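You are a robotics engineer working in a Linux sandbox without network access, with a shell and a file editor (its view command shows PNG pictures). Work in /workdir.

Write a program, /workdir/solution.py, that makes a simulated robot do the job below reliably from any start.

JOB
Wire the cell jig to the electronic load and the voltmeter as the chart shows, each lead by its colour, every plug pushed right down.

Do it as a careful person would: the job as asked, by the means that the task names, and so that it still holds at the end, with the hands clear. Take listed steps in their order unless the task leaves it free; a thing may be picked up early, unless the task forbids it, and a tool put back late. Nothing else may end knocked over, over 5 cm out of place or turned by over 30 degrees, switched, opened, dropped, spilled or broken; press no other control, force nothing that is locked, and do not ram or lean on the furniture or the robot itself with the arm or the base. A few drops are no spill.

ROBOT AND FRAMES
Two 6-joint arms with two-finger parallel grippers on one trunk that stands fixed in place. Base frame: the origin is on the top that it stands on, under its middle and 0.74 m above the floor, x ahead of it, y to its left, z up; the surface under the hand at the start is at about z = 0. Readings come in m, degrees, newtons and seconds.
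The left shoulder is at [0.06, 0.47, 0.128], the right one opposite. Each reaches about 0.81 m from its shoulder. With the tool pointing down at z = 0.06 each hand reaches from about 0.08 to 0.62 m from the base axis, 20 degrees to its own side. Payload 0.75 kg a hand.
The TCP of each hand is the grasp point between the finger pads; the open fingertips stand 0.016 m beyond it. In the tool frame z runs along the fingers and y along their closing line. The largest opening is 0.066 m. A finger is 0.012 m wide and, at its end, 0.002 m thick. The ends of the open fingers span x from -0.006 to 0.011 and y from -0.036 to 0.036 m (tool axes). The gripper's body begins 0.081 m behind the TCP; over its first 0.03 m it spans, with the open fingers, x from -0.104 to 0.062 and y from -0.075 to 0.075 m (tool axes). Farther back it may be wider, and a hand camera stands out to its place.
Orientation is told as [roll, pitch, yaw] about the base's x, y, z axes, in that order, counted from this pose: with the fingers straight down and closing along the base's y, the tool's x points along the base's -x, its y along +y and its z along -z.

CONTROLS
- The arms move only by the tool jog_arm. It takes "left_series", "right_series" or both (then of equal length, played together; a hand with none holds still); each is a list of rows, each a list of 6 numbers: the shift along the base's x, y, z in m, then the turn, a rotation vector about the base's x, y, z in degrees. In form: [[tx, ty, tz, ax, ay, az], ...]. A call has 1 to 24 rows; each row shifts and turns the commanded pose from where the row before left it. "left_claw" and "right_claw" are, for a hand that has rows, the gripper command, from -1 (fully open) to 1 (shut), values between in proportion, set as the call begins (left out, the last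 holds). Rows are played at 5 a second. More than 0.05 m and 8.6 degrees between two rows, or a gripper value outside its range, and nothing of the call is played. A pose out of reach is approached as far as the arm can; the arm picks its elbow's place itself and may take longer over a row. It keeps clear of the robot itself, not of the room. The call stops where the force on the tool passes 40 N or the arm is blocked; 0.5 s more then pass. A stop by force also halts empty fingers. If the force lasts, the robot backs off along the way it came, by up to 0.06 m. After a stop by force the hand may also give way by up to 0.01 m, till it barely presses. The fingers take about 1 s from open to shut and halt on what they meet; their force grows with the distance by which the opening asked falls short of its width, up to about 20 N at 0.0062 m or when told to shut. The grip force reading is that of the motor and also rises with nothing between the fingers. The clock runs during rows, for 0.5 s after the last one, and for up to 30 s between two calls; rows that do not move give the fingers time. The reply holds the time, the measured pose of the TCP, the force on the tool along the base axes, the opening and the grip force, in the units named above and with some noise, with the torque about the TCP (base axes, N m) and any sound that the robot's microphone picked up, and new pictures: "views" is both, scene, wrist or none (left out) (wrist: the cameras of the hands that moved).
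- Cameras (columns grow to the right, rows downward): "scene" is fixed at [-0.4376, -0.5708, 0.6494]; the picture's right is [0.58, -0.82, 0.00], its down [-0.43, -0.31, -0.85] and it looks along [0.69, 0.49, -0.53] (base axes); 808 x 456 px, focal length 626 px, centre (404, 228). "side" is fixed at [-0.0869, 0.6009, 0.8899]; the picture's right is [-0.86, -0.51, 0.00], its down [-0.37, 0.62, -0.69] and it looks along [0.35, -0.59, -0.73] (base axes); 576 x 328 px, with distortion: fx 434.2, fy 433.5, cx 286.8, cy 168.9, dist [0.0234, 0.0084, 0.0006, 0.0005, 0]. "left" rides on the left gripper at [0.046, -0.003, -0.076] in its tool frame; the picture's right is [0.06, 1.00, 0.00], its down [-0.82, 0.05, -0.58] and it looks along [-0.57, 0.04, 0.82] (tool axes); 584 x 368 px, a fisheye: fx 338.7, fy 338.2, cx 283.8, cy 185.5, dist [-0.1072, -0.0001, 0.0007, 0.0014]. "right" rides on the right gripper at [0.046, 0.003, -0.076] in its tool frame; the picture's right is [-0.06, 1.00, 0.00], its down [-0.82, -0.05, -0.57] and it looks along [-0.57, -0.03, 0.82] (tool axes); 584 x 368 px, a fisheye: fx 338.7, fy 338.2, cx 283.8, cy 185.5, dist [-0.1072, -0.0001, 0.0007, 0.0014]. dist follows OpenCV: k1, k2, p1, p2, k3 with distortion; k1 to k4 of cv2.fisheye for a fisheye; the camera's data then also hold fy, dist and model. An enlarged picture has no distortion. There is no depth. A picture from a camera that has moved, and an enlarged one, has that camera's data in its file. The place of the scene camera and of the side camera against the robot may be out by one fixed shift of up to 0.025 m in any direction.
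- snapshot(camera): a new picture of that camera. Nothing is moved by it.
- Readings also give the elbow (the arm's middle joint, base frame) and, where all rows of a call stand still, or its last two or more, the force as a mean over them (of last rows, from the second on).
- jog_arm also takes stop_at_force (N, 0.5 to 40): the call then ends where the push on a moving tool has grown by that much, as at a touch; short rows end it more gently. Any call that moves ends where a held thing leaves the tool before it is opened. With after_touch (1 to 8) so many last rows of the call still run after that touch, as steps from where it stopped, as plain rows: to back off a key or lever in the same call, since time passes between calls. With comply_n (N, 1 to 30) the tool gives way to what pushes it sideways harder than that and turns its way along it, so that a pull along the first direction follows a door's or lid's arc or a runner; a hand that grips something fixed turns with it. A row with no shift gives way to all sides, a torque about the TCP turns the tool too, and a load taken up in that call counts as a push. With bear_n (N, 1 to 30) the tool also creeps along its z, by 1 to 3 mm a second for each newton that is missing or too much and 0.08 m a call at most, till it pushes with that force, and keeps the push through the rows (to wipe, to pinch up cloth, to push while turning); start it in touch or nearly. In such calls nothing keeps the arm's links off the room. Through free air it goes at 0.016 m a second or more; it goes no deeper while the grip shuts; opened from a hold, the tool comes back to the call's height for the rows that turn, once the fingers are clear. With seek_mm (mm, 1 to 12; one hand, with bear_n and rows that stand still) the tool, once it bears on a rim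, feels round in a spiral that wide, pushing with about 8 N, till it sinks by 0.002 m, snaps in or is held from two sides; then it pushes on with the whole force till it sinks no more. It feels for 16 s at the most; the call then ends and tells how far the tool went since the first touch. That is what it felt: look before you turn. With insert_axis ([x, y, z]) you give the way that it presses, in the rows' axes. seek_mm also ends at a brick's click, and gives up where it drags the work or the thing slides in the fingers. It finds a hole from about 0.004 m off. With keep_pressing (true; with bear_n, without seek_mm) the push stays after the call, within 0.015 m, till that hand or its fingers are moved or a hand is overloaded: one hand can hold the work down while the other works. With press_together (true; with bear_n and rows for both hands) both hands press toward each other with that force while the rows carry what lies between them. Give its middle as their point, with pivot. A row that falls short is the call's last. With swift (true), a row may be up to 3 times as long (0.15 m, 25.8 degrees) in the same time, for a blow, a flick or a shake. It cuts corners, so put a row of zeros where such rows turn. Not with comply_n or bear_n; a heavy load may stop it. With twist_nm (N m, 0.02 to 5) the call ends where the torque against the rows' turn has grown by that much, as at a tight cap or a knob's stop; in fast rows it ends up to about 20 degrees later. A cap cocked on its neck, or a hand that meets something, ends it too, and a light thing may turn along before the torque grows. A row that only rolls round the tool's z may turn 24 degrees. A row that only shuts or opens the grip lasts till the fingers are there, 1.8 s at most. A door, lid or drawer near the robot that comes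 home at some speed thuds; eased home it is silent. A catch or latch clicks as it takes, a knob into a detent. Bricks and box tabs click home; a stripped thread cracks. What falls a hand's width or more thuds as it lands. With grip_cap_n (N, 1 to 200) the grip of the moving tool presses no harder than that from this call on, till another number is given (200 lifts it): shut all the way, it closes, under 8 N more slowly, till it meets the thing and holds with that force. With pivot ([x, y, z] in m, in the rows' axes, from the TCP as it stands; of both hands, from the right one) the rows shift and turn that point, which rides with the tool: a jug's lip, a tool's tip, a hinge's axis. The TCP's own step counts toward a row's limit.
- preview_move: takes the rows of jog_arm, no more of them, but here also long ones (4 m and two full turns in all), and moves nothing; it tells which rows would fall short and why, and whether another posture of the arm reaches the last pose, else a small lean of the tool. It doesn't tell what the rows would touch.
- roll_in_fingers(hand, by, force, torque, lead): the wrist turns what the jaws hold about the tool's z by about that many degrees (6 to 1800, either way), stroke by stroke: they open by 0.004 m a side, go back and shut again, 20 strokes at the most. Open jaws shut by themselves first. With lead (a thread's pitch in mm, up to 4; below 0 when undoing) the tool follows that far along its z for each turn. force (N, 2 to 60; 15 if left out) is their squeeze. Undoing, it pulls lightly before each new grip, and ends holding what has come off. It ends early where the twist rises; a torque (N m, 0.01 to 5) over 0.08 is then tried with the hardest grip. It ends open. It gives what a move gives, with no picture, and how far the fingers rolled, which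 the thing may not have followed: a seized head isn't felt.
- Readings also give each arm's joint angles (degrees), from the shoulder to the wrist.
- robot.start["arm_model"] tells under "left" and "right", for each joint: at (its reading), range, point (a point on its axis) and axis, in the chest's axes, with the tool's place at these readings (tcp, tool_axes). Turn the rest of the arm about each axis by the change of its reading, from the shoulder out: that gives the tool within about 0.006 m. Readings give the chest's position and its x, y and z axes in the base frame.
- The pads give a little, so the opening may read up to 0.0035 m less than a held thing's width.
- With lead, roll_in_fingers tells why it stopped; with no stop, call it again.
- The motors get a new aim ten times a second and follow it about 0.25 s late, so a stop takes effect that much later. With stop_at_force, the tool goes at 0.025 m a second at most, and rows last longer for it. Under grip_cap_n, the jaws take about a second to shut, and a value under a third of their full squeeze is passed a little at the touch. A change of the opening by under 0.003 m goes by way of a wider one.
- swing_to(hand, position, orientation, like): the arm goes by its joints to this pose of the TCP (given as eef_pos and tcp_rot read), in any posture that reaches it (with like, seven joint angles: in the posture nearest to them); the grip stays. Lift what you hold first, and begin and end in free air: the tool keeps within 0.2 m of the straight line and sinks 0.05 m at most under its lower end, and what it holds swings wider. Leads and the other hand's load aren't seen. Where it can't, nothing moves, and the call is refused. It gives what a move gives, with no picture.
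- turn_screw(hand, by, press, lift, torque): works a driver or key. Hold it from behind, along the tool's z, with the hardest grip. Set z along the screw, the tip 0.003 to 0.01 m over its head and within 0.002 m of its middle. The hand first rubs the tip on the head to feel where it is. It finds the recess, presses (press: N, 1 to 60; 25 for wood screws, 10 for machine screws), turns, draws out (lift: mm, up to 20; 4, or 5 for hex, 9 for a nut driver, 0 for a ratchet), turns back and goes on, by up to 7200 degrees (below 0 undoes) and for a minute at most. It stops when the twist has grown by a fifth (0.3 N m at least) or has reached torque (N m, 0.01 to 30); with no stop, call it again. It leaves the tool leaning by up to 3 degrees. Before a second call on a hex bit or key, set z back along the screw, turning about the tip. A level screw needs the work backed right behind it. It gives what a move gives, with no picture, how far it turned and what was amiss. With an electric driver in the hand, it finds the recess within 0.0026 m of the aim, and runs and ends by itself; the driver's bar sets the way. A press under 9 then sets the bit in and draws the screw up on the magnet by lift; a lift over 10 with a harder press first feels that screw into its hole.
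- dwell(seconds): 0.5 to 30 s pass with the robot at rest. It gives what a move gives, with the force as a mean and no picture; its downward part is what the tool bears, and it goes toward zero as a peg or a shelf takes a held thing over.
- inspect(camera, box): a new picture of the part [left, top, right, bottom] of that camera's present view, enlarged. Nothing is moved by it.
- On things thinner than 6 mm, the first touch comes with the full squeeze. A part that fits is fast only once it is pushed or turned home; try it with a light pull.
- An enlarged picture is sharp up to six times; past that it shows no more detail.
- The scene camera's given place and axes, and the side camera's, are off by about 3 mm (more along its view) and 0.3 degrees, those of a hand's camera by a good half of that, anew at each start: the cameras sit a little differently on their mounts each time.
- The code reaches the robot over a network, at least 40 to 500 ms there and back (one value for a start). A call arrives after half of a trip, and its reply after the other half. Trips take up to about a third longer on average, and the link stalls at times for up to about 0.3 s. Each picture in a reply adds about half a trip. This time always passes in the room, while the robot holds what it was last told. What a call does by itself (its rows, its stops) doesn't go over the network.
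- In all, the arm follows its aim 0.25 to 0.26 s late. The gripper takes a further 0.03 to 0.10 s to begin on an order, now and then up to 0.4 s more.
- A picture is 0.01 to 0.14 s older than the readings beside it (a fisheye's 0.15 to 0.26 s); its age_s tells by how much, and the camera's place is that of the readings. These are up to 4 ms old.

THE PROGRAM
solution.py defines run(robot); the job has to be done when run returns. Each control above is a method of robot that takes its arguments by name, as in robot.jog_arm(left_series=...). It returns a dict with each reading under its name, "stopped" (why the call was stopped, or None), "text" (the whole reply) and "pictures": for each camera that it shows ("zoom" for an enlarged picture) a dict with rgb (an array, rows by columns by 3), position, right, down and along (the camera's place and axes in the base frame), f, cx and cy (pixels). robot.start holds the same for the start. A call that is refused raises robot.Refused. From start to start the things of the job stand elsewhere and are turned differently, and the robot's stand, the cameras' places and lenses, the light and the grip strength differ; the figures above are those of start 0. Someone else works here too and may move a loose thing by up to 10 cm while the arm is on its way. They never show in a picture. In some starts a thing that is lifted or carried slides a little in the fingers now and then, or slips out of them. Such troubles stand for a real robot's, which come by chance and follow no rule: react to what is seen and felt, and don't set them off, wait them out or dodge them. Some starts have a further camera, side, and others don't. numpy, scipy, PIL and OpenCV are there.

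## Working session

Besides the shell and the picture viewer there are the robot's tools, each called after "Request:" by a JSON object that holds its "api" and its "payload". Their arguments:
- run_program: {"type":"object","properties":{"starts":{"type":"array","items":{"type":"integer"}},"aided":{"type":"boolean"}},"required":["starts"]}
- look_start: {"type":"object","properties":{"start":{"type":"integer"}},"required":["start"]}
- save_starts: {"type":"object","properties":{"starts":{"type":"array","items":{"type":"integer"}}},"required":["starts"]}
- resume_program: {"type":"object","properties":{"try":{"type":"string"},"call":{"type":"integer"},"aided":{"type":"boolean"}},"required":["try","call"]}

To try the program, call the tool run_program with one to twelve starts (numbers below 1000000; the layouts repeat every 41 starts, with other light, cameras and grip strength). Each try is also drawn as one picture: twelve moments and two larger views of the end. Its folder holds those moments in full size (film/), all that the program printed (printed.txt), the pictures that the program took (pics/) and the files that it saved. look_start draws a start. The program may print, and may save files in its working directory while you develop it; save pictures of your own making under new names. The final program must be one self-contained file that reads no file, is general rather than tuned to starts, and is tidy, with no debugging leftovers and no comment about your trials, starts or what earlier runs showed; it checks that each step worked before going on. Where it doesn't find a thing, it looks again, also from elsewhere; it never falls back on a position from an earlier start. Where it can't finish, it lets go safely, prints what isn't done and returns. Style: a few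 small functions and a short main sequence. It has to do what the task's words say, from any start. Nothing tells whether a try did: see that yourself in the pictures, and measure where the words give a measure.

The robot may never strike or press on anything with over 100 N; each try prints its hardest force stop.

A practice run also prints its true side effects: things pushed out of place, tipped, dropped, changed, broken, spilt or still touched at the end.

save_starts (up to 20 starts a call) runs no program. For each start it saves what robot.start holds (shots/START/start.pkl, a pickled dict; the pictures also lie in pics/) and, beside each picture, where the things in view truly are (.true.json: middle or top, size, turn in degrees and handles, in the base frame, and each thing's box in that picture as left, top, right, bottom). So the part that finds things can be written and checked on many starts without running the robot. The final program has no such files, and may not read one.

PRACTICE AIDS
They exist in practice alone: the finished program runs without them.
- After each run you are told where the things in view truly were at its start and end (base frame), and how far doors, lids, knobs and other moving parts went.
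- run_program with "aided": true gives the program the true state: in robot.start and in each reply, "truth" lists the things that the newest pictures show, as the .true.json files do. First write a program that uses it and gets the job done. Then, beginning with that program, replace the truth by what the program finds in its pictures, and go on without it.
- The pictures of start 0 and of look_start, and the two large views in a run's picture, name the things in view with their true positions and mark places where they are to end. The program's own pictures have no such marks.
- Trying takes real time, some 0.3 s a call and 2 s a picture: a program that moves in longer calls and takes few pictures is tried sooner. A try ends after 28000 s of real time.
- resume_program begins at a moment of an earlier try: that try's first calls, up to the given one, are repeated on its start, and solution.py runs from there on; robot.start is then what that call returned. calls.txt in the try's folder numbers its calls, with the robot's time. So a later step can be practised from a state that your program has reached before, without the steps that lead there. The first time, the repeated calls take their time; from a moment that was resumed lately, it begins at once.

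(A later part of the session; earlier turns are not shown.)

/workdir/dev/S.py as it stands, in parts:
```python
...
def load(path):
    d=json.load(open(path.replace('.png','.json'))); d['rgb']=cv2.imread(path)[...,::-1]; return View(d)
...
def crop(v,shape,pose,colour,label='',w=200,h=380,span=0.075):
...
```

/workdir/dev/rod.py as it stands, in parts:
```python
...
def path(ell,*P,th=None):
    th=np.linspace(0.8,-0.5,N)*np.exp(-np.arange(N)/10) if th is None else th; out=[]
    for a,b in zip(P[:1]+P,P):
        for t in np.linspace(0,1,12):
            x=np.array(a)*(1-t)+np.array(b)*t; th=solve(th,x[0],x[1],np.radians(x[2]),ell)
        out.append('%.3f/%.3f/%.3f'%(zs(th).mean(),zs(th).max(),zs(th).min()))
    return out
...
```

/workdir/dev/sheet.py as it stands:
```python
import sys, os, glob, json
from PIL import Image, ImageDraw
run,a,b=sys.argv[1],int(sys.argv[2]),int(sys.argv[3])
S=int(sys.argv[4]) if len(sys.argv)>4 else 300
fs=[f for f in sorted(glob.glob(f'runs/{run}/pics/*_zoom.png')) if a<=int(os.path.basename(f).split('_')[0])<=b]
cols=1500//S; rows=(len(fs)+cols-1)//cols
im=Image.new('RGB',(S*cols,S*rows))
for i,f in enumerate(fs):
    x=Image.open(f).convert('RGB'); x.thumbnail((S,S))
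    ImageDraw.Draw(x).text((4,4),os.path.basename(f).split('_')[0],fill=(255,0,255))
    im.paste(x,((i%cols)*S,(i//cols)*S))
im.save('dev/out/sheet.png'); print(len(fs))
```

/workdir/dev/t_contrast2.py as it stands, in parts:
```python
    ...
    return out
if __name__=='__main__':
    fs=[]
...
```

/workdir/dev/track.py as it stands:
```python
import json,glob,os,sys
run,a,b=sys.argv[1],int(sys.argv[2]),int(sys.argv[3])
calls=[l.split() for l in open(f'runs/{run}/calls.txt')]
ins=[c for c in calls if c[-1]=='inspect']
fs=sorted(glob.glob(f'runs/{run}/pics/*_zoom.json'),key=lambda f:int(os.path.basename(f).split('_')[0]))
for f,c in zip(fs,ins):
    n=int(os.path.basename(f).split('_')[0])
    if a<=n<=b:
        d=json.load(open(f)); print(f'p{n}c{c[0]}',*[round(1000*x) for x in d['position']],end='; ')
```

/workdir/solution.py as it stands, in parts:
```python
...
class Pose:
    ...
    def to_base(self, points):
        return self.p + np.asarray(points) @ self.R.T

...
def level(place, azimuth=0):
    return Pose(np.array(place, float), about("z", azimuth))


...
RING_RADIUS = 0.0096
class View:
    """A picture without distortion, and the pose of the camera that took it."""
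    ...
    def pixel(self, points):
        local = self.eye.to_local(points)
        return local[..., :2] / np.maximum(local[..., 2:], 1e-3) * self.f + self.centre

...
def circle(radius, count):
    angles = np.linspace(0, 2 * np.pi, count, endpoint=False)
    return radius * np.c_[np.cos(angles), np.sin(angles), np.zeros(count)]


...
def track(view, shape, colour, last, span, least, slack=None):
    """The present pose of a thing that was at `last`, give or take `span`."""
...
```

Request:
{"api": "run_program", "payload": {"starts": [12309,12315,12316,12318,12319,12320,12321,12322,12323,12324,12325,12338]}}

```text
start 12309: the program ran to its end; ended at 649 s after 475 calls; force stops 0; side effects: none; picture: runs/054_start12309/film.png
truly, at the start (base frame, m): red test lead middle [0.166, 0.096, 0.003]; red banana plug middle [0.167, 0.32, 0.007], turned -98.0 degrees; red banana plug middle [0.165, -0.127, 0.007], turned -99.0 degrees; black test lead middle [0.234, 0.02, 0.003]; black banana plug middle [0.253, 0.242, 0.007], turned -126.0 degrees; black banana plug middle [0.232, -0.203, 0.007], turned -103.0 degrees; yellow test lead middle [0.106, 0.03, 0.003]; yellow banana plug middle [0.115, 0.253, 0.007], turned -99.0 degrees; yellow banana plug middle [0.098, -0.194, 0.007], turned -101.0 degrees; blue test lead middle [0.215, 0.137, 0.003]; blue banana plug middle [0.234, 0.36, 0.007], turned -106.0 degrees; blue banana plug middle [0.197, -0.086, 0.007], turned -105.0 degrees; bench voltmeter middle [0.34, -0.167, 0.02], turned -96.0 degrees; cell test jig middle [0.342, 0.025, 0.029], turned -90.0 degrees; electronic load middle [0.33, 0.242, 0.023], turned -93.0 degrees; wiring chart middle [0.532, 0.053, 0.133],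 turned -90.0 degrees
truly, at the end (base frame, m): red test lead middle [0.289, 0.176, 0.058]; red banana plug middle [0.29, 0.269, 0.058], turned -174.0 degrees; red banana plug middle [0.3, 0.091, 0.046], turned 1.0 degrees; black test lead middle [0.331, 0.099, 0.131]; black banana plug middle [0.287, 0.219, 0.058], turned -79.0 degrees; black banana plug middle [0.3, -0.041, 0.046], turned 2.0 degrees; yellow test lead middle [0.296, -0.079, 0.082]; yellow banana plug middle [0.3, 0.047, 0.046], turned -179.0 degrees; yellow banana plug middle [0.296, -0.187, 0.052], turned -4.0 degrees; blue test lead middle [0.35, -0.056, 0.086]; blue banana plug middle [0.3, 0.003, 0.046], turned 171.0 degrees; blue banana plug middle [0.301, -0.138, 0.052], turned -8.0 degrees; electronic load middle [0.33, 0.242, 0.023], turned -93.0 degrees; cell sensing card middle [0.283, 0.483, 0.026], turned -90.0 degrees; green terminal plug middle [0.225, 0.483, 0.019], turned -90.0 degrees; cell sensing card middle [0.345, 0.483, 0.026], turned 90.0 degrees

start 12315: the program ran to its end; ended at 612 s after 464 calls; force stops 0; side effects: none; picture: runs/054_start12315/film.png
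truly, at the start (base frame, m): red test lead middle [0.135, 0.137, 0.003]; red banana plug middle [0.123, 0.36, 0.007], turned -89.0 degrees; red banana plug middle [0.134, -0.087, 0.007], turned -104.0 degrees; black test lead middle [0.244, 0.097, 0.003]; black banana plug middle [0.236, 0.32, 0.007], turned -95.0 degrees; black banana plug middle [0.252, -0.127, 0.007], turned -96.0 degrees; yellow test lead middle [0.078, 0.059, 0.003]; yellow banana plug middle [0.067, 0.282, 0.007], turned -94.0 degrees; yellow banana plug middle [0.089, -0.165, 0.007], turned -95.0 degrees; blue test lead middle [0.164, 0.043, 0.003]; blue banana plug middle [0.175, 0.266, 0.007], turned -100.0 degrees; blue banana plug middle [0.152, -0.18, 0.007], turned -100.0 degrees; bench voltmeter middle [0.343, -0.129, 0.02], turned -92.0 degrees; cell test jig middle [0.342, 0.075, 0.029], turned -90.0 degrees; wiring chart middle [0.524, 0.075, 0.133], turned -90.0 degrees; electronic load middle [0.329, 0.275, 0.023], turned -93.0 degrees
truly, at the end (base frame, m): red test lead middle [0.348, 0.201, 0.099]; red banana plug middle [0.289, 0.302, 0.058], turned -171.0 degrees; red banana plug middle [0.299, 0.14, 0.046], turned 23.0 degrees; black test lead middle [0.353, 0.131, 0.1]; black banana plug middle [0.286, 0.252, 0.058], turned 180.0 degrees; black banana plug middle [0.3, 0.008, 0.046], turned -13.0 degrees; yellow test lead middle [0.345, -0.037, 0.131]; yellow banana plug middle [0.299, 0.096, 0.046], turned 179.0 degrees; yellow banana plug middle [0.3, -0.153, 0.052], turned -2.0 degrees; blue test lead middle [0.36, -0.037, 0.134]; blue banana plug middle [0.3, 0.052, 0.046], turned 160.0 degrees; blue banana plug middle [0.302, -0.103, 0.052], turned -3.0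 degrees; electronic load middle [0.329, 0.275, 0.023], turned -93.0 degrees; cell sensing card middle [0.283, 0.533, 0.026], turned -90.0 degrees; green terminal plug middle [0.225, 0.533, 0.019], turned -90.0 degrees; cell sensing card middle [0.345, 0.533, 0.026], turned 90.0 degrees

start 12316: the program ran to its end; ended at 521 s after 411 calls; force stops 0; side effects: none; picture: runs/054_start12316/film.png
truly, at the start (base frame, m): red test lead middle [0.249, 0.029, 0.003]; red banana plug middle [0.24, 0.252, 0.007], turned -95.0 degrees; red banana plug middle [0.259, -0.194, 0.007], turned -96.0 degrees; black test lead middle [0.334, -0.088, 0.003]; black banana plug middle [0.326, 0.135, 0.007], turned -95.0 degrees; black banana plug middle [0.342, -0.312, 0.007], turned -96.0 degrees; yellow test lead middle [0.208, -0.099, 0.003]; yellow banana plug middle [0.18, 0.122, 0.007], turned -90.0 degrees; yellow banana plug middle [0.236, -0.321, 0.007], turned -91.0 degrees; blue test lead middle [0.275, -0.068, 0.003]; blue banana plug middle [0.27, 0.155, 0.007], turned -96.0 degrees; blue banana plug middle [0.28, -0.292, 0.007], turned -97.0 degrees; bench voltmeter middle [0.437, -0.281, 0.02], turned -85.0 degrees; cell test jig middle [0.442, -0.075, 0.029], turned -90.0 degrees; electronic load middle [0.429, 0.155, 0.023], turned -88.0 degrees; wiring chart middle [0.621, -0.08, 0.133], turned -90.0 degrees
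truly, at the end (base frame, m): red test lead middle [0.437, 0.065, 0.141]; red banana plug middle [0.386, 0.178, 0.058], turned 178.0 degrees; red banana plug middle [0.4, -0.009, 0.046], turned -17.0 degrees; black test lead middle [0.429, 0.003, 0.139]; black banana plug middle [0.388, 0.128, 0.058], turned 178.0 degrees; black banana plug middle [0.4, -0.141, 0.046], turned 4.0 degrees; yellow test lead middle [0.425, -0.188, 0.146]; yellow banana plug middle [0.4, -0.053, 0.046], turned 159.0 degrees; yellow banana plug middle [0.398, -0.31, 0.052], turned 0.0 degrees; blue test lead middle [0.434, -0.188, 0.155]; blue banana plug middle [0.4, -0.097, 0.046], turned 154.0 degrees; blue banana plug middle [0.394, -0.26, 0.052], turned -6.0 degrees; silver knob middle [0.26, 0.423, 0.014], turned 90.0 degrees; green terminal plug middle [0.325, 0.383, 0.019], turned -90.0 degrees; cell sensing card middle [0.383, 0.383, 0.026], turned -90.0 degrees; yellow blade fuse middle [0.325, 0.463, 0.018], turned -90.0 degrees

start 12318: the program ran to its end; ended at 525 s after 432 calls; force stops 0; side effects: none; picture: runs/054_start12318/film.png
truly, at the start (base frame, m): red test lead middle [0.2, -0.007, 0.003]; red banana plug middle [0.203, 0.216, 0.007], turned -98.0 degrees; red banana plug middle [0.197, -0.231, 0.007], turned -99.0 degrees; black test lead middle [0.285, -0.02, 0.003]; black banana plug middle [0.285, 0.203, 0.007], turned -104.0 degrees; black banana plug middle [0.285, -0.243, 0.007], turned -105.0 degrees; yellow test lead middle [0.128, -0.041, 0.003]; yellow banana plug middle [0.139, 0.182, 0.007], turned -100.0 degrees; yellow banana plug middle [0.118, -0.264, 0.007], turned -101.0 degrees; blue test lead middle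 [0.243, -0.115, 0.003]; blue banana plug middle [0.232, 0.108, 0.007], turned -94.0 degrees; blue banana plug middle [0.254, -0.338, 0.007], turned -96.0 degrees; bench voltmeter middle [0.384, -0.216, 0.02], turned -99.0 degrees; electronic load middle [0.388, 0.171, 0.023], turned -84.0 degrees; cell test jig middle [0.392, -0.025, 0.029], turned -90.0 degrees; wiring chart middle [0.574, -0.025, 0.133], turned -90.0 degrees
truly, at the end (base frame, m): red test lead middle [0.41, 0.108, 0.129]; red banana plug middle [0.343, 0.191, 0.058], turned -171.0 degrees; red banana plug middle [0.35, 0.041, 0.046], turned -6.0 degrees; black test lead middle [0.401, 0.012, 0.131]; black banana plug middle [0.349, 0.142, 0.058], turned 178.0 degrees; black banana plug middle [0.35, -0.091, 0.046], turned 4.0 degrees; yellow test lead middle [0.387, -0.133, 0.137]; yellow banana plug middle [0.35, -0.003, 0.046], turned 168.0 degrees; yellow banana plug middle [0.339, -0.234, 0.052], turned -1.0 degrees; blue test lead middle [0.401, -0.129, 0.144]; blue banana plug middle [0.35, -0.047, 0.046], turned 169.0 degrees; blue banana plug middle [0.346, -0.185, 0.052], turned 4.0 degrees; green terminal plug middle [0.275, 0.433, 0.019], turned -90.0 degrees; cell sensing card middle [0.333, 0.433, 0.026], turned -90.0 degrees; silver knob middle [0.21, 0.473, 0.014], turned 90.0 degrees; yellow blade fuse middle [0.275, 0.513, 0.018], turned -90.0 degrees

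start 12319: the program ran to its end; ended at 542 s after 408 calls; force stops 0; side effects: none; picture: runs/054_start12319/film.png
truly, at the start (base frame, m): red test lead middle [0.208, -0.033, 0.003]; red banana plug middle [0.21, 0.191, 0.007], turned -98.0 degrees; red banana plug middle [0.205, -0.256, 0.007], turned -99.0 degrees; black test lead middle [0.276, -0.03, 0.003]; black banana plug middle [0.277, 0.193, 0.007], turned -98.0 degrees; black banana plug middle [0.275, -0.253, 0.007], turned -99.0 degrees; yellow test lead middle [0.15, -0.146, 0.003]; yellow banana plug middle [0.155, 0.077, 0.007], turned -99.0 degrees; yellow banana plug middle [0.145, -0.37, 0.007], turned -100.0 degrees; blue test lead middle [0.25, -0.131, 0.003]; blue banana plug middle [0.261, 0.092, 0.007], turned -100.0 degrees; blue banana plug middle [0.238, -0.355, 0.007], turned -101.0 degrees; cell test jig middle [0.392, -0.075, 0.029], turned -90.0 degrees; electronic load middle [0.394, 0.138, 0.023], turned -94.0 degrees; bench voltmeter middle [0.39, -0.278, 0.02], turned -88.0 degrees; wiring chart middle [0.581, -0.073, 0.133], turned -91.0 degrees
truly, at the end (base frame, m): red test lead middle [0.353, 0.068, 0.057]; red banana plug middle [0.354, 0.166, 0.058], turned 180.0 degrees; red banana plug middle [0.35, -0.009, 0.046], turned -19.0 degrees; black test lead middle [0.391, -0.006, 0.137]; black banana plug middle [0.35, 0.116, 0.058], turned -180.0 degrees; black banana plug middle [0.35, -0.141, 0.046], turned -4.0 degrees; yellow test lead middle [0.378, -0.192, 0.097]; yellow banana plug middle [0.35, -0.053, 0.046], turned 165.0 degrees; yellow banana plug middle [0.349, -0.304, 0.052], turned -9.0 degrees; blue test lead middle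 [0.416, -0.179, 0.109]; blue banana plug middle [0.35, -0.097, 0.046], turned 171.0 degrees; blue banana plug middle [0.348, -0.254, 0.052], turned -15.0 degrees; green terminal plug middle [0.275, 0.383, 0.019], turned -90.0 degrees; cell sensing card middle [0.333, 0.383, 0.026], turned -90.0 degrees; silver knob middle [0.21, 0.423, 0.014], turned 90.0 degrees; yellow blade fuse middle [0.275, 0.463, 0.018], turned -90.0 degrees

start 12320: the program ran to its end; ended at 528 s after 424 calls; force stops 0; side effects: none; picture: runs/054_start12320/film.png
truly, at the start (base frame, m): red test lead middle [0.203, 0.118, 0.003]; red banana plug middle [0.216, 0.341, 0.007], turned -101.0 degrees; red banana plug middle [0.19, -0.105, 0.007], turned -102.0 degrees; black test lead middle [0.28, -0.019, 0.003]; black banana plug middle [0.281, 0.205, 0.007], turned -97.0 degrees; black banana plug middle [0.28, -0.242, 0.007], turned -98.0 degrees; yellow test lead middle [0.133, -0.036, 0.003]; yellow banana plug middle [0.087, 0.183, 0.007], turned -85.0 degrees; yellow banana plug middle [0.179, -0.254, 0.007], turned -87.0 degrees; blue test lead middle [0.242, -0.114, 0.003]; blue banana plug middle [0.247, 0.109, 0.007], turned -99.0 degrees; blue banana plug middle [0.238, -0.338, 0.007], turned -100.0 degrees; bench voltmeter middle [0.376, -0.229, 0.02], turned -89.0 degrees; cell test jig middle [0.392, -0.025, 0.029], turned -90.0 degrees; electronic load middle [0.384, 0.199, 0.023], turned -85.0 degrees; wiring chart middle [0.576, -0.013, 0.133], turned -88.0 degrees
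truly, at the end (base frame, m): red test lead middle [0.396, 0.108, 0.115]; red banana plug middle [0.339, 0.22, 0.058], turned 179.0 degrees; red banana plug middle [0.35, 0.041, 0.046], turned -12.0 degrees; black test lead middle [0.391, 0.028, 0.124]; black banana plug middle [0.344, 0.171, 0.058], turned 178.0 degrees; black banana plug middle [0.35, -0.091, 0.046], turned -1.0 degrees; yellow test lead middle [0.373, -0.138, 0.144]; yellow banana plug middle [0.35, -0.003, 0.046], turned 164.0 degrees; yellow banana plug middle [0.334, -0.255, 0.052], turned -2.0 degrees; blue test lead middle [0.384, -0.14, 0.152]; blue banana plug middle [0.35, -0.047, 0.046], turned 165.0 degrees; blue banana plug middle [0.333, -0.205, 0.052], turned -2.0 degrees; green terminal plug middle [0.275, 0.433, 0.019], turned -90.0 degrees; cell sensing card middle [0.333, 0.433, 0.026], turned -90.0 degrees; silver knob middle [0.21, 0.473, 0.014], turned 90.0 degrees; yellow blade fuse middle [0.275, 0.513, 0.018], turned -90.0 degrees

start 12321: the program ran to its end; ended at 577 s after 428 calls; force stops 0; side effects: none; picture: runs/054_start12321/film.png
truly, at the start (base frame, m): red test lead middle [0.255, -0.06, 0.003]; red banana plug middle [0.255, 0.163, 0.007], turned -104.0 degrees; red banana plug middle [0.255, -0.283, 0.007], turned -105.0 degrees; black test lead middle [0.337, -0.107, 0.003]; black banana plug middle [0.329, 0.116, 0.007], turned -95.0 degrees; black banana plug middle [0.345, -0.33, 0.007], turned -96.0 degrees; yellow test lead middle [0.217, -0.157, 0.003]; yellow banana plug middle [0.208, 0.066, 0.007], turned -95.0 degrees; yellow banana plug middle [0.226, -0.381, 0.007], turned -96.0 degrees; blue test lead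 middle [0.293, -0.001, 0.003]; blue banana plug middle [0.299, 0.222, 0.007], turned -99.0 degrees; blue banana plug middle [0.287, -0.225, 0.007], turned -100.0 degrees; bench voltmeter middle [0.44, -0.279, 0.02], turned -88.0 degrees; cell test jig middle [0.442, -0.075, 0.029], turned -90.0 degrees; electronic load middle [0.439, 0.126, 0.023], turned -84.0 degrees; wiring chart middle [0.624, -0.075, 0.133], turned -90.0 degrees
truly, at the end (base frame, m): red test lead middle [0.443, 0.039, 0.142]; red banana plug middle [0.395, 0.146, 0.058], turned -176.0 degrees; red banana plug middle [0.399, -0.011, 0.046], turned -12.0 degrees; black test lead middle [0.444, -0.018, 0.142]; black banana plug middle [0.401, 0.096, 0.058], turned -176.0 degrees; black banana plug middle [0.401, -0.143, 0.046], turned -1.0 degrees; yellow test lead middle [0.43, -0.194, 0.139]; yellow banana plug middle [0.4, -0.055, 0.046], turned 169.0 degrees; yellow banana plug middle [0.399, -0.305, 0.052], turned -2.0 degrees; blue test lead middle [0.41, -0.162, 0.085]; blue banana plug middle [0.4, -0.099, 0.046], turned 173.0 degrees; blue banana plug middle [0.398, -0.255, 0.052], turned -12.0 degrees; silver knob middle [0.26, 0.423, 0.014], turned 90.0 degrees; green terminal plug middle [0.325, 0.383, 0.019], turned -90.0 degrees; cell sensing card middle [0.383, 0.383, 0.026], turned -90.0 degrees; yellow blade fuse middle [0.325, 0.463, 0.018], turned -90.0 degrees

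start 12322: the program ran to its end; ended at 506 s after 429 calls; force stops 0; side effects: none; picture: runs/054_start12322/film.png
truly, at the start (base frame, m): red test lead middle [0.209, -0.111, 0.003]; red banana plug middle [0.202, 0.111, 0.007], turned 116.0 degrees; red banana plug middle [0.216, -0.334, 0.007], turned -171.0 degrees; black test lead middle [0.285, -0.02, 0.003]; black banana plug middle [0.285, 0.204, 0.007], turned -104.0 degrees; black banana plug middle [0.285, -0.243, 0.007], turned -105.0 degrees; yellow test lead middle [0.184, 0.045, 0.003]; yellow banana plug middle [0.227, 0.264, 0.007], turned -133.0 degrees; yellow banana plug middle [0.147, -0.175, 0.007], turned -117.0 degrees; blue test lead middle [0.245, -0.033, 0.003]; blue banana plug middle [0.245, 0.191, 0.007], turned -104.0 degrees; blue banana plug middle [0.245, -0.256, 0.007], turned -105.0 degrees; electronic load middle [0.384, 0.176, 0.023], turned -96.0 degrees; cell test jig middle [0.392, -0.025, 0.029], turned -90.0 degrees; bench voltmeter middle [0.378, -0.21, 0.02], turned -88.0 degrees; wiring chart middle [0.58, 0.001, 0.133], turned -91.0 degrees
truly, at the end (base frame, m): red test lead middle [0.389, 0.096, 0.144]; red banana plug middle [0.345, 0.205, 0.058], turned 174.0 degrees; red banana plug middle [0.35, 0.041, 0.046], turned -7.0 degrees; black test lead middle [0.385, 0.044, 0.142]; black banana plug middle [0.34, 0.155, 0.058], turned 179.0 degrees; black banana plug middle [0.35, -0.091, 0.046], turned -2.0 degrees; yellow test lead middle [0.381, -0.127, 0.145]; yellow banana plug middle [0.35, -0.003, 0.046], turned 164.0 degrees; yellow banana plug middle [0.337, -0.236, 0.052], turned -1.0 degrees; blue test lead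 middle [0.394, -0.126, 0.145]; blue banana plug middle [0.35, -0.047, 0.046], turned 165.0 degrees; blue banana plug middle [0.335, -0.186, 0.052], turned -7.0 degrees; green terminal plug middle [0.275, 0.433, 0.019], turned -90.0 degrees; cell sensing card middle [0.333, 0.433, 0.026], turned -90.0 degrees; silver knob middle [0.21, 0.473, 0.014], turned 90.0 degrees; cell sensing card middle [0.395, 0.433, 0.026], turned 90.0 degrees

start 12323: the program ran to its end; ended at 510 s after 446 calls; force stops 0; side effects: none; picture: runs/054_start12323/film.png
truly, at the start (base frame, m): red test lead middle [0.252, -0.006, 0.003]; red banana plug middle [0.262, 0.216, 0.007], turned 158.0 degrees; red banana plug middle [0.254, -0.227, 0.007], turned 22.0 degrees; black test lead middle [0.33, -0.188, 0.003]; black banana plug middle [0.329, 0.036, 0.007], turned -97.0 degrees; black banana plug middle [0.331, -0.411, 0.007], turned -98.0 degrees; yellow test lead middle [0.216, -0.196, 0.003]; yellow banana plug middle [0.203, 0.027, 0.007], turned -94.0 degrees; yellow banana plug middle [0.23, -0.419, 0.007], turned -95.0 degrees; blue test lead middle [0.286, -0.11, 0.003]; blue banana plug middle [0.293, 0.113, 0.007], turned -99.0 degrees; blue banana plug middle [0.277, -0.333, 0.007], turned -87.0 degrees; blue relay middle [0.383, 0.413, 0.024], turned -90.0 degrees; red clock module middle [0.445, 0.413, 0.016], turned 90.0 degrees; bench voltmeter middle [0.431, -0.342, 0.02], turned -82.0 degrees; yellow blade fuse middle [0.325, 0.413, 0.018], turned -90.0 degrees
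truly, at the end (base frame, m): red test lead middle [0.435, 0.025, 0.158]; red banana plug middle [0.394, 0.111, 0.058], turned 175.0 degrees; red banana plug middle [0.4, -0.059, 0.046], turned -22.0 degrees; black test lead middle [0.431, -0.065, 0.144]; black banana plug middle [0.391, 0.061, 0.058], turned -177.0 degrees; black banana plug middle [0.4, -0.191, 0.046], turned 5.0 degrees; yellow test lead middle [0.425, -0.247, 0.14]; yellow banana plug middle [0.4, -0.103, 0.046], turned 164.0 degrees; yellow banana plug middle [0.393, -0.373, 0.052], turned -10.0 degrees; blue test lead middle [0.436, -0.249, 0.149]; blue banana plug middle [0.4, -0.147, 0.046], turned 151.0 degrees; blue banana plug middle [0.386, -0.324, 0.052], turned -20.0 degrees; silver knob middle [0.26, 0.373, 0.014], turned 90.0 degrees; green terminal plug middle [0.325, 0.333, 0.019], turned -90.0 degrees; yellow blade fuse middle [0.325, 0.413, 0.018], turned -90.0 degrees; cell sensing card middle [0.383, 0.333, 0.026], turned -90.0 degrees

start 12324: the program ran to its end; ended at 781 s after 506 calls; force stops 0; side effects: none; picture: runs/054_start12324/film.png
truly, at the start (base frame, m): red test lead middle [0.224, 0.101, 0.003]; red banana plug middle [0.209, 0.324, 0.007], turned -70.0 degrees; red banana plug middle [0.241, -0.122, 0.007], turned -134.0 degrees; black test lead middle [0.335, 0.03, 0.003]; black banana plug middle [0.335, 0.254, 0.007], turned -104.0 degrees; black banana plug middle [0.335, -0.193, 0.007], turned -105.0 degrees; yellow test lead middle [0.193, -0.021, 0.003]; yellow banana plug middle [0.226, 0.2, 0.007], turned 123.0 degrees; yellow banana plug middle [0.161, -0.242, 0.007], turned -81.0 degrees; blue test lead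 middle [0.28, 0.019, 0.003]; blue banana plug middle [0.293, 0.242, 0.007], turned -101.0 degrees; blue banana plug middle [0.268, -0.204, 0.007], turned -102.0 degrees; bench voltmeter middle [0.43, -0.193, 0.02], turned -93.0 degrees; cell test jig middle [0.442, 0.025, 0.029], turned -90.0 degrees; electronic load middle [0.443, 0.236, 0.023], turned -94.0 degrees; wiring chart middle [0.624, 0.025, 0.133], turned -90.0 degrees
truly, at the end (base frame, m): red test lead middle [0.361, 0.21, 0.066]; red banana plug middle [0.326, 0.273, 0.009], turned -49.0 degrees; red banana plug middle [0.4, 0.092, 0.046], turned -10.0 degrees; black test lead middle [0.435, 0.076, 0.143]; black banana plug middle [0.399, 0.214, 0.058], turned -175.0 degrees; black banana plug middle [0.399, -0.04, 0.046], turned 5.0 degrees; yellow test lead middle [0.416, -0.096, 0.144]; yellow banana plug middle [0.4, 0.048, 0.046], turned 170.0 degrees; yellow banana plug middle [0.387, -0.216, 0.052], turned 1.0 degrees; blue test lead middle [0.429, -0.092, 0.157]; blue banana plug middle [0.4, 0.004, 0.046], turned 166.0 degrees; blue banana plug middle [0.389, -0.166, 0.052], turned 2.0 degrees; green terminal plug middle [0.325, 0.483, 0.019], turned -90.0 degrees; silver knob middle [0.26, 0.523, 0.014], turned 90.0 degrees; cell sensing card middle [0.383, 0.483, 0.026], turned -90.0 degrees; electronic load middle [0.443, 0.236, 0.023], turned -94.0 degrees
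Setback: the plug did not go home in the red socket of the load.
Not done: the red socket of the load has no plug pushed right down.

start 12325: the program ran to its end; ended at 770 s after 593 calls; force stops 0; side effects: none; picture: runs/054_start12325/film.png
truly, at the start (base frame, m): red test lead middle [0.194, 0.15, 0.003]; red banana plug middle [0.249, 0.367, 0.007], turned -98.0 degrees; red banana plug middle [0.133, -0.065, 0.007], turned -105.0 degrees; black test lead middle [0.286, 0.061, 0.003]; black banana plug middle [0.28, 0.284, 0.007], turned -96.0 degrees; black banana plug middle [0.293, -0.163, 0.007], turned -97.0 degrees; yellow test lead middle [0.141, -0.018, 0.003]; yellow banana plug middle [0.135, 0.205, 0.007], turned -111.0 degrees; yellow banana plug middle [0.14, -0.241, 0.007], turned -110.0 degrees; blue test lead middle [0.206, 0.063, 0.003]; blue banana plug middle [0.221, 0.286, 0.007], turned -99.0 degrees; blue banana plug middle [0.192, -0.161, 0.007], turned -101.0 degrees; electronic load middle [0.389, 0.29, 0.023], turned -88.0 degrees; bench voltmeter middle [0.386, -0.129, 0.02], turned -90.0 degrees; cell test jig middle [0.392, 0.075, 0.029], turned -90.0 degrees; cell sensing card middle [0.395, 0.533, 0.026], turned 90.0 degrees
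truly, at the end (base frame, m): red test lead middle [0.352, 0.183, 0.075]; red banana plug middle [0.347, 0.314, 0.058], turned -172.0 degrees; red banana plug middle [0.351, 0.141, 0.048], turned 7.0 degrees; black test lead middle [0.403, 0.129, 0.109]; black banana plug middle [0.348, 0.264, 0.058], turned -151.0 degrees; black banana plug middle [0.35, 0.009, 0.046], turned 4.0 degrees; yellow test lead middle [0.377, -0.041, 0.143]; yellow banana plug middle [0.35, 0.097, 0.046], turned -177.0 degrees; yellow banana plug middle [0.344, -0.154, 0.052], turned -3.0 degrees; blue test lead middle [0.388, -0.038, 0.153]; blue banana plug middle [0.35, 0.053, 0.046], turned 169.0 degrees; blue banana plug middle [0.344, -0.104, 0.052], turned -8.0 degrees; electronic load middle [0.389, 0.29, 0.023], turned -88.0 degrees; green terminal plug middle [0.275, 0.533, 0.019], turned -90.0 degrees; cell sensing card middle [0.333, 0.533, 0.026], turned -90.0 degrees; silver knob middle [0.21, 0.573, 0.014], turned 90.0 degrees
Setback: the plug did not go home in the black socket of the jig.
Setback: could not line the plug up with the red socket of the jig.

start 12338: the program ran to its end; ended at 578 s after 481 calls; force stops 0; side effects: none; picture: runs/054_start12338/film.png
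truly, at the start (base frame, m): red test lead middle [0.193, -0.051, 0.003]; red banana plug middle [0.166, 0.17, 0.007], turned -81.0 degrees; red banana plug middle [0.23, -0.272, 0.007], turned -135.0 degrees; black test lead middle [0.283, -0.142, 0.003]; black banana plug middle [0.284, 0.082, 0.007], turned -98.0 degrees; black banana plug middle [0.282, -0.365, 0.007], turned -99.0 degrees; yellow test lead middle [0.165, -0.05, 0.004]; yellow banana plug middle [0.218, 0.165, 0.007], turned -9.0 degrees; yellow banana plug middle [0.142, -0.269, 0.007], turned 175.0 degrees; blue test lead middle [0.216, -0.198, 0.003]; blue banana plug middle [0.236, 0.025, 0.007], turned -119.0 degrees; blue banana plug middle [0.197, -0.42, 0.007], turned -127.0 degrees; electronic load middle [0.38, 0.096, 0.023], turned -92.0 degrees; cell test jig middle [0.392, -0.125, 0.029], turned -90.0 degrees; bench voltmeter middle [0.377, -0.344, 0.02], turned -86.0 degrees; wiring chart middle [0.576, -0.132, 0.133], turned -90.0 degrees
truly, at the end (base frame, m): red test lead middle [0.398, 0.009, 0.109]; red banana plug middle [0.339, 0.122, 0.058], turned 179.0 degrees; red banana plug middle [0.35, -0.059, 0.046], turned -22.0 degrees; black test lead middle [0.394, -0.058, 0.115]; black banana plug middle [0.337, 0.072, 0.058], turned -91.0 degrees; black banana plug middle [0.35, -0.191, 0.046], turned -97.0 degrees; yellow test lead middle [0.364, -0.242, 0.145]; yellow banana plug middle [0.35, -0.103, 0.046], turned 170.0 degrees; yellow banana plug middle [0.337, -0.372, 0.052], turned -32.0 degrees; blue test lead middle [0.399, -0.246, 0.133]; blue banana plug middle [0.35, -0.147, 0.046], turned 178.0 degrees; blue banana plug middle [0.334, -0.322, 0.052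], turned -17.0 degrees; green terminal plug middle [0.275, 0.333, 0.019], turned -90.0 degrees; silver knob middle [0.21, 0.373, 0.014], turned 90.0 degrees; cell sensing card middle [0.333, 0.333, 0.026], turned -90.0 degrees; yellow blade fuse middle [0.275, 0.413, 0.018], turned -90.0 degrees
```

```bash
cd /workdir && python dev/track.py 054_start12324 290 460 | tr ';' '\n' | awk '$3>200 || $4>250' | tr '\n' ';'; echo; echo; python dev/track.py 054_start12325 55 130; echo; python dev/track.py 054_start12325 370 590
```

```text
 p303c262 208 119 420; p306c265 217 -158 426; p309c268 234 184 425; p312c271 161 -217 431; p366c322 165 -217 431; p410c364 222 301 428; p414c367 223 -93 418; p417c370 175 158 429; p420c373 177 -157 432;

p58c47 246 24 71; p60c49 245 22 66; p63c51 244 22 60; p65c53 244 22 58; p83c68 241 22 53; p96c78 243 27 98; p105c85 224 79 401; p107c87 271 46 266; p109c89 267 240 416; p113c92 192 -79 414; p117c95 176 158 426; p120c98 173 -158 433; p123c100 150 -78 422; p126c103 262 269 215; p129c105 256 287 151; 
p372c330 132 -38 216; p374c332 133 -36 160; p377c335 128 -42 123; p379c337 130 -37 104; p382c340 130 -39 182; p384c342 124 74 98; p394c351 224 75 404; p396c353 271 46 263; p398c355 270 321 418; p401c357 240 72 396; p403c359 181 151 422; p406c362 176 -159 428; p408c364 154 -80 418; p411c367 257 359 217; p413c369 238 359 153; p416c372 235 361 117; p418c374 232 365 102; p420c376 232 364 98; p424c379 231 362 183; p426c381 173 282 133; p428c383 172 276 112; p430c385 189 278 92; p434c389 235 284 87; p436c391 234 288 86; p438c393 233 288 79; p440c395 233 288 76; p447c402 234 290 66; p454c408 236 74 399; p456c410 180 149 424; p459c413 176 -160 429; p461c415 153 -79 420; p464c418 293 22 208; p468c421 260 -20 195; p470c423 238 -32 158; p473c426 245 -25 122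; p475c428 245 -22 107; p477c430 244 -15 106; p479c432 244 -19 107; p482c435 245 -20 107; p485c438 232 -26 175; p488c441 177 115 119; p490c443 172 119 101; p492c445 189 118 78; p497c449 236 116 77; p499c451 235 124 71; p501c453 236 124 67; p503c455 236 123 67; p505c457 236 123 67; p507c459 236 123 67; p509c461 233 123 67; p511c463 233 124 59; p524c476 237 122 59; p537c488 230 123 55; p544c495 153 -225 432; p547c498 149 167 429; p549c500 142 151 216; p551c502 129 166 147; p555c505 124 173 112; p557c507 124 174 96; p560c510 123 175 176; p562c512 182 70 124; p564c514 186 75 103; p566c516 196 74 88; p570c520 238 75 86; p572c522 238 77 82; p574c524 238 78 80; p576c526 238 80 76; p578c528 238 79 77; p580c530 238 79 76; p582c532 239 78 77; p584c534 238 78 77; p587c536 238 78 77; p589c538 236 78 71; 
```

```bash
cd /workdir && python dev/track.py 054_start12324 215 303; python dev/sheet.py 054_start12324 268 303 250 && cp dev/out/sheet.png dev/out/s1.png; python dev/sheet.py 054_start12325 488 547 250
```

```text
p215c181 285 211 179; p218c183 245 44 128; p220c185 240 28 108; p222c187 249 26 95; p226c191 284 11 91; p228c193 284 15 86; p231c195 285 15 80; p233c197 285 15 81; p235c199 284 15 80; p237c201 284 15 79; p250c213 286 13 70; p258c220 258 -177 422; p260c222 261 -192 221; p262c224 264 -192 155; p265c227 260 -196 117; p267c229 258 -198 99; p271c232 259 -198 178; p273c234 229 -156 136; p275c236 236 -160 117; p277c238 242 -161 98; p281c242 283 -162 96; p283c244 282 -161 93; p285c246 281 -161 83; p295c255 284 -163 72; p303c262 208 119 420; 9
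15
```

View /workdir/dev/out/sheet.png

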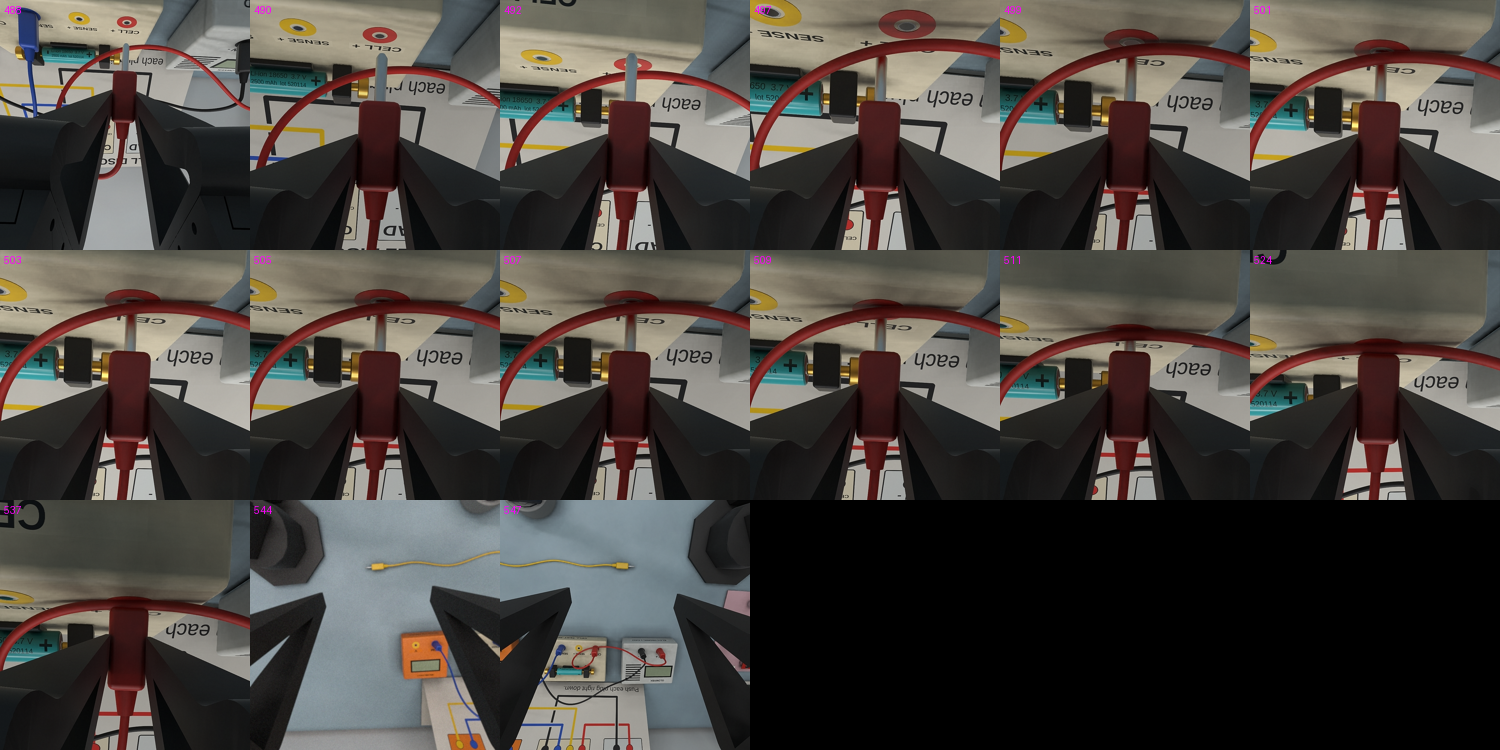

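```bash
cd /workdir && python dev/track.py 054_start12324 420 600; python dev/sheet.py 054_start12324 490 600 214
```

```text
p420c373 177 -157 432; p423c376 241 -84 209; p425c378 241 -105 164; p428c381 237 -102 124; p430c383 235 -103 106; p434c386 234 -103 177; p436c388 245 117 126; p438c390 237 105 110; p440c392 244 101 92; p444c396 283 91 90; p446c398 284 95 85; p448c400 284 95 80; p450c402 284 95 80; p452c404 284 95 80; p454c406 284 95 80; p457c408 282 96 76; p466c417 284 95 66; p472c423 220 293 425; p474c425 226 301 220; p476c427 219 302 151; p480c430 212 305 115; p482c432 208 307 101; p484c434 203 308 99; p487c437 203 309 187; p489c439 230 255 136; p491c441 233 238 116; p493c443 244 236 98; p497c447 289 235 96; p499c449 286 243 89; p501c451 287 242 83; p503c453 284 241 84; p506c455 280 241 81; p508c457 269 241 85; p510c459 280 242 122; p514c463 279 240 110; p532c480 287 236 108; p540c488 284 240 104; p548c496 284 239 104; 13
```

View /workdir/dev/out/sheet.png

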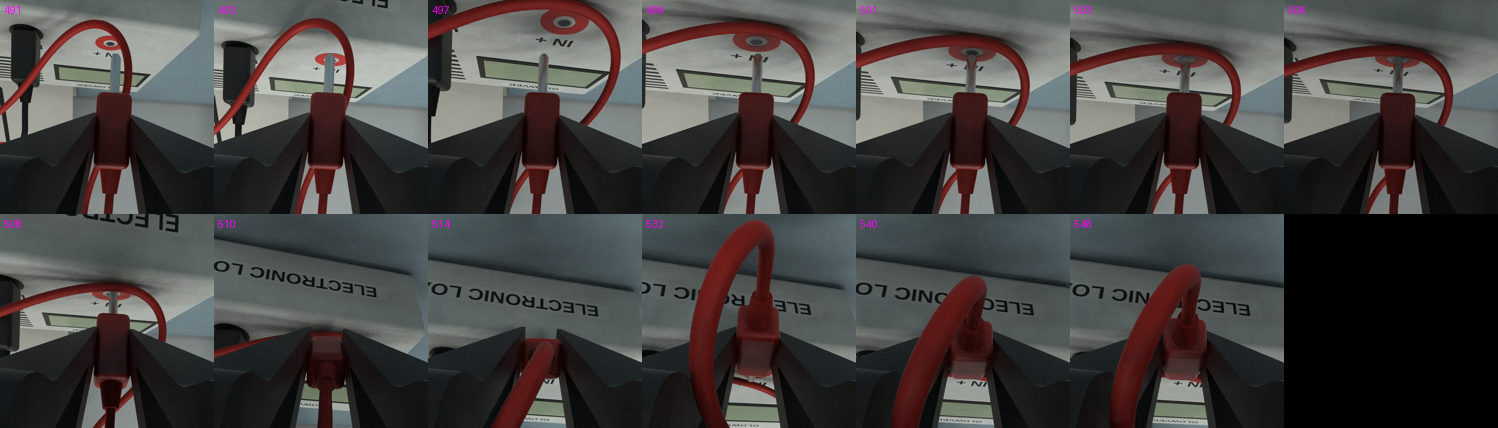

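```bash
cd /workdir && cat > dev/t_ring.py <<'E'
import json,numpy as np,sys,glob,os,pickle,types
sys.path.insert(0,'/workdir')
from PIL import Image, ImageDraw
import solution as S
from solution import *
np.set_printoptions(precision=1,suppress=True)
def pic(f):
    d=json.load(open(f+'.json')); d['rgb']=np.array(Image.open(f+'.png').convert('RGB')); return d
out=[]
def replay(run,ns,place,spans):
    ring=level(place)
    for n,span in zip(ns,spans):
        v=View(pic(f'runs/{run}/pics/{n:03d}_zoom'))
        got=[]; bf=S.best_fit
        S.best_fit=lambda *a:(got.append(bf(*a)),got[-1])[1]
        try:
            if span>=0.03: ring=track(v,RingShape,'red',ring,span,0.7)
            else: ring=MEASURE(v,ring,span)
        except Setback: pass
        S.best_fit=bf
        print(n,ring.p*1000,'q%.2f'%got[-1][1] if got else '',end='; ')
        q=v.pixel(ring.p); r=int(v.f*0.022/np.linalg.norm(v.eye.p-ring.p)); x0,y0=int(q[0]-r),int(q[1]-r)
        x=Image.fromarray((v.rgb*1.5).clip(0,255).astype(np.uint8)).crop((x0,y0,x0+2*r,y0+2*r)).resize((250,250),Image.BICUBIC)
        d=ImageDraw.Draw(x)
        for u in (v.pixel(ring.to_base(circle(RING_RADIUS,40)))+0.5-[x0,y0])*125/r: d.point(tuple(u),fill=(0,255,0))
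        x=x.crop((0,75,250,175)); ImageDraw.Draw(x).text((4,4),str(n),fill=(255,0,255)); out.append(x)
    print()
MEASURE=lambda v,ring,span: track(v,RingShape,'red',ring,span,0.3,(8,8,8,.3,.3,1))
def both():
    replay('054_start12324',[489,491,493,499,501,503,506,508],[0.402,0.264,0.046],[.08,.03,.03,.015,.015,.015,0,0])
    replay('054_start12325',[488,490,492,499,501,503,505,507,509,511,524,537],[0.35,0.141,0.034],[.08,.03,.03,.015,.015,0,0,0,0,0,0,0])
if __name__=='__main__':
    both()
    im=Image.new('RGB',(1500,100*((len(out)+5)//6)))
    for i,x in enumerate(out): im.paste(x,((i%6)*250,(i//6)*100))
    im.save('dev/out/sheet.png')
E
python dev/t_ring.py; python - <<'E'
import glob,re,numpy as np
# ring jumps between close measures, and first-push results
J=[];F=[]
for f in glob.glob('/workdir/runs/0[45]*_start*/log.txt'):
    k=0
    for l in open(f):
        if 'closed w' in l: k=0
        m=re.search(r'track ring \w+ (\S+) .*moved \[(.*)\]',l)
        if m: last=(float(m[1]),[float(x) for x in m[2].split()])
        m=re.search(r' ins q\S+ tip \[(.*?)\]',l)
        if m: J.append((k,last[0],np.hypot(*last[1][:2]),last[1][2],float(m[1].split()[2]))); k+=1
J=np.array(J)
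for name,s in (('first',J[:,0]==0),('hover',(J[:,0]>0)&(J[:,4]>1)),('enter',(J[:,4]<=1)&(J[:,4]>-12)),('home',J[:,4]<=-12)):
    print(name,s.sum(),'q',np.percentile(J[s,1],[2,10,50]),'xy',np.percentile(J[s,2],[50,90,98,100]).round(1),'z',np.percentile(J[s,3],[0,2,50,98,100]).round(1))
g=J[J[:,4]<=-12,4]+17; print(np.histogram(g,[-9,-1,-.5,-.25,0,.25,.5,.9,1.3,2,5])[0])
E
```

```text
489 [389.7 239.5  44. ] q0.74; 491 [389.7 239.5  44. ] q0.65; 493 [389.7 239.5  44. ] q0.67; 499 [385.6 244.9  42. ] q0.52; 501 [385.4 245.1  41.6] q0.44; 503 [374.  244.6  46.4] q0.32; 506 [370.8 244.2  45.9] q0.37; 508 [370.3 242.7  47.4] q0.35; 
488 [336.9 120.2  27.7] q0.99; 490 [335.7 120.1  26.6] q0.98; 492 [335.7 120.1  26.6] q0.67; 499 [335.3 125.4  27.5] q0.52; 501 [335.4 125.5  27.6] q0.52; 503 [335.5 125.5  27.3] q0.52; 505 [335.4 125.5  27.3] q0.54; 507 [334.6 125.4  27.5] q0.51; 509 [335.9 125.1  27.7] q0.52; 511 [334.  125.6  27.7] q0.47; 524 [329.2 124.9  30.4] q0.43; 537 [327.4 125.   29.9] q0.48; Traceback (most recent call last):
  File "<stdin>", line 11, in <module>
NameError: name 'last' is not defined. Did you mean: 'list'?
```

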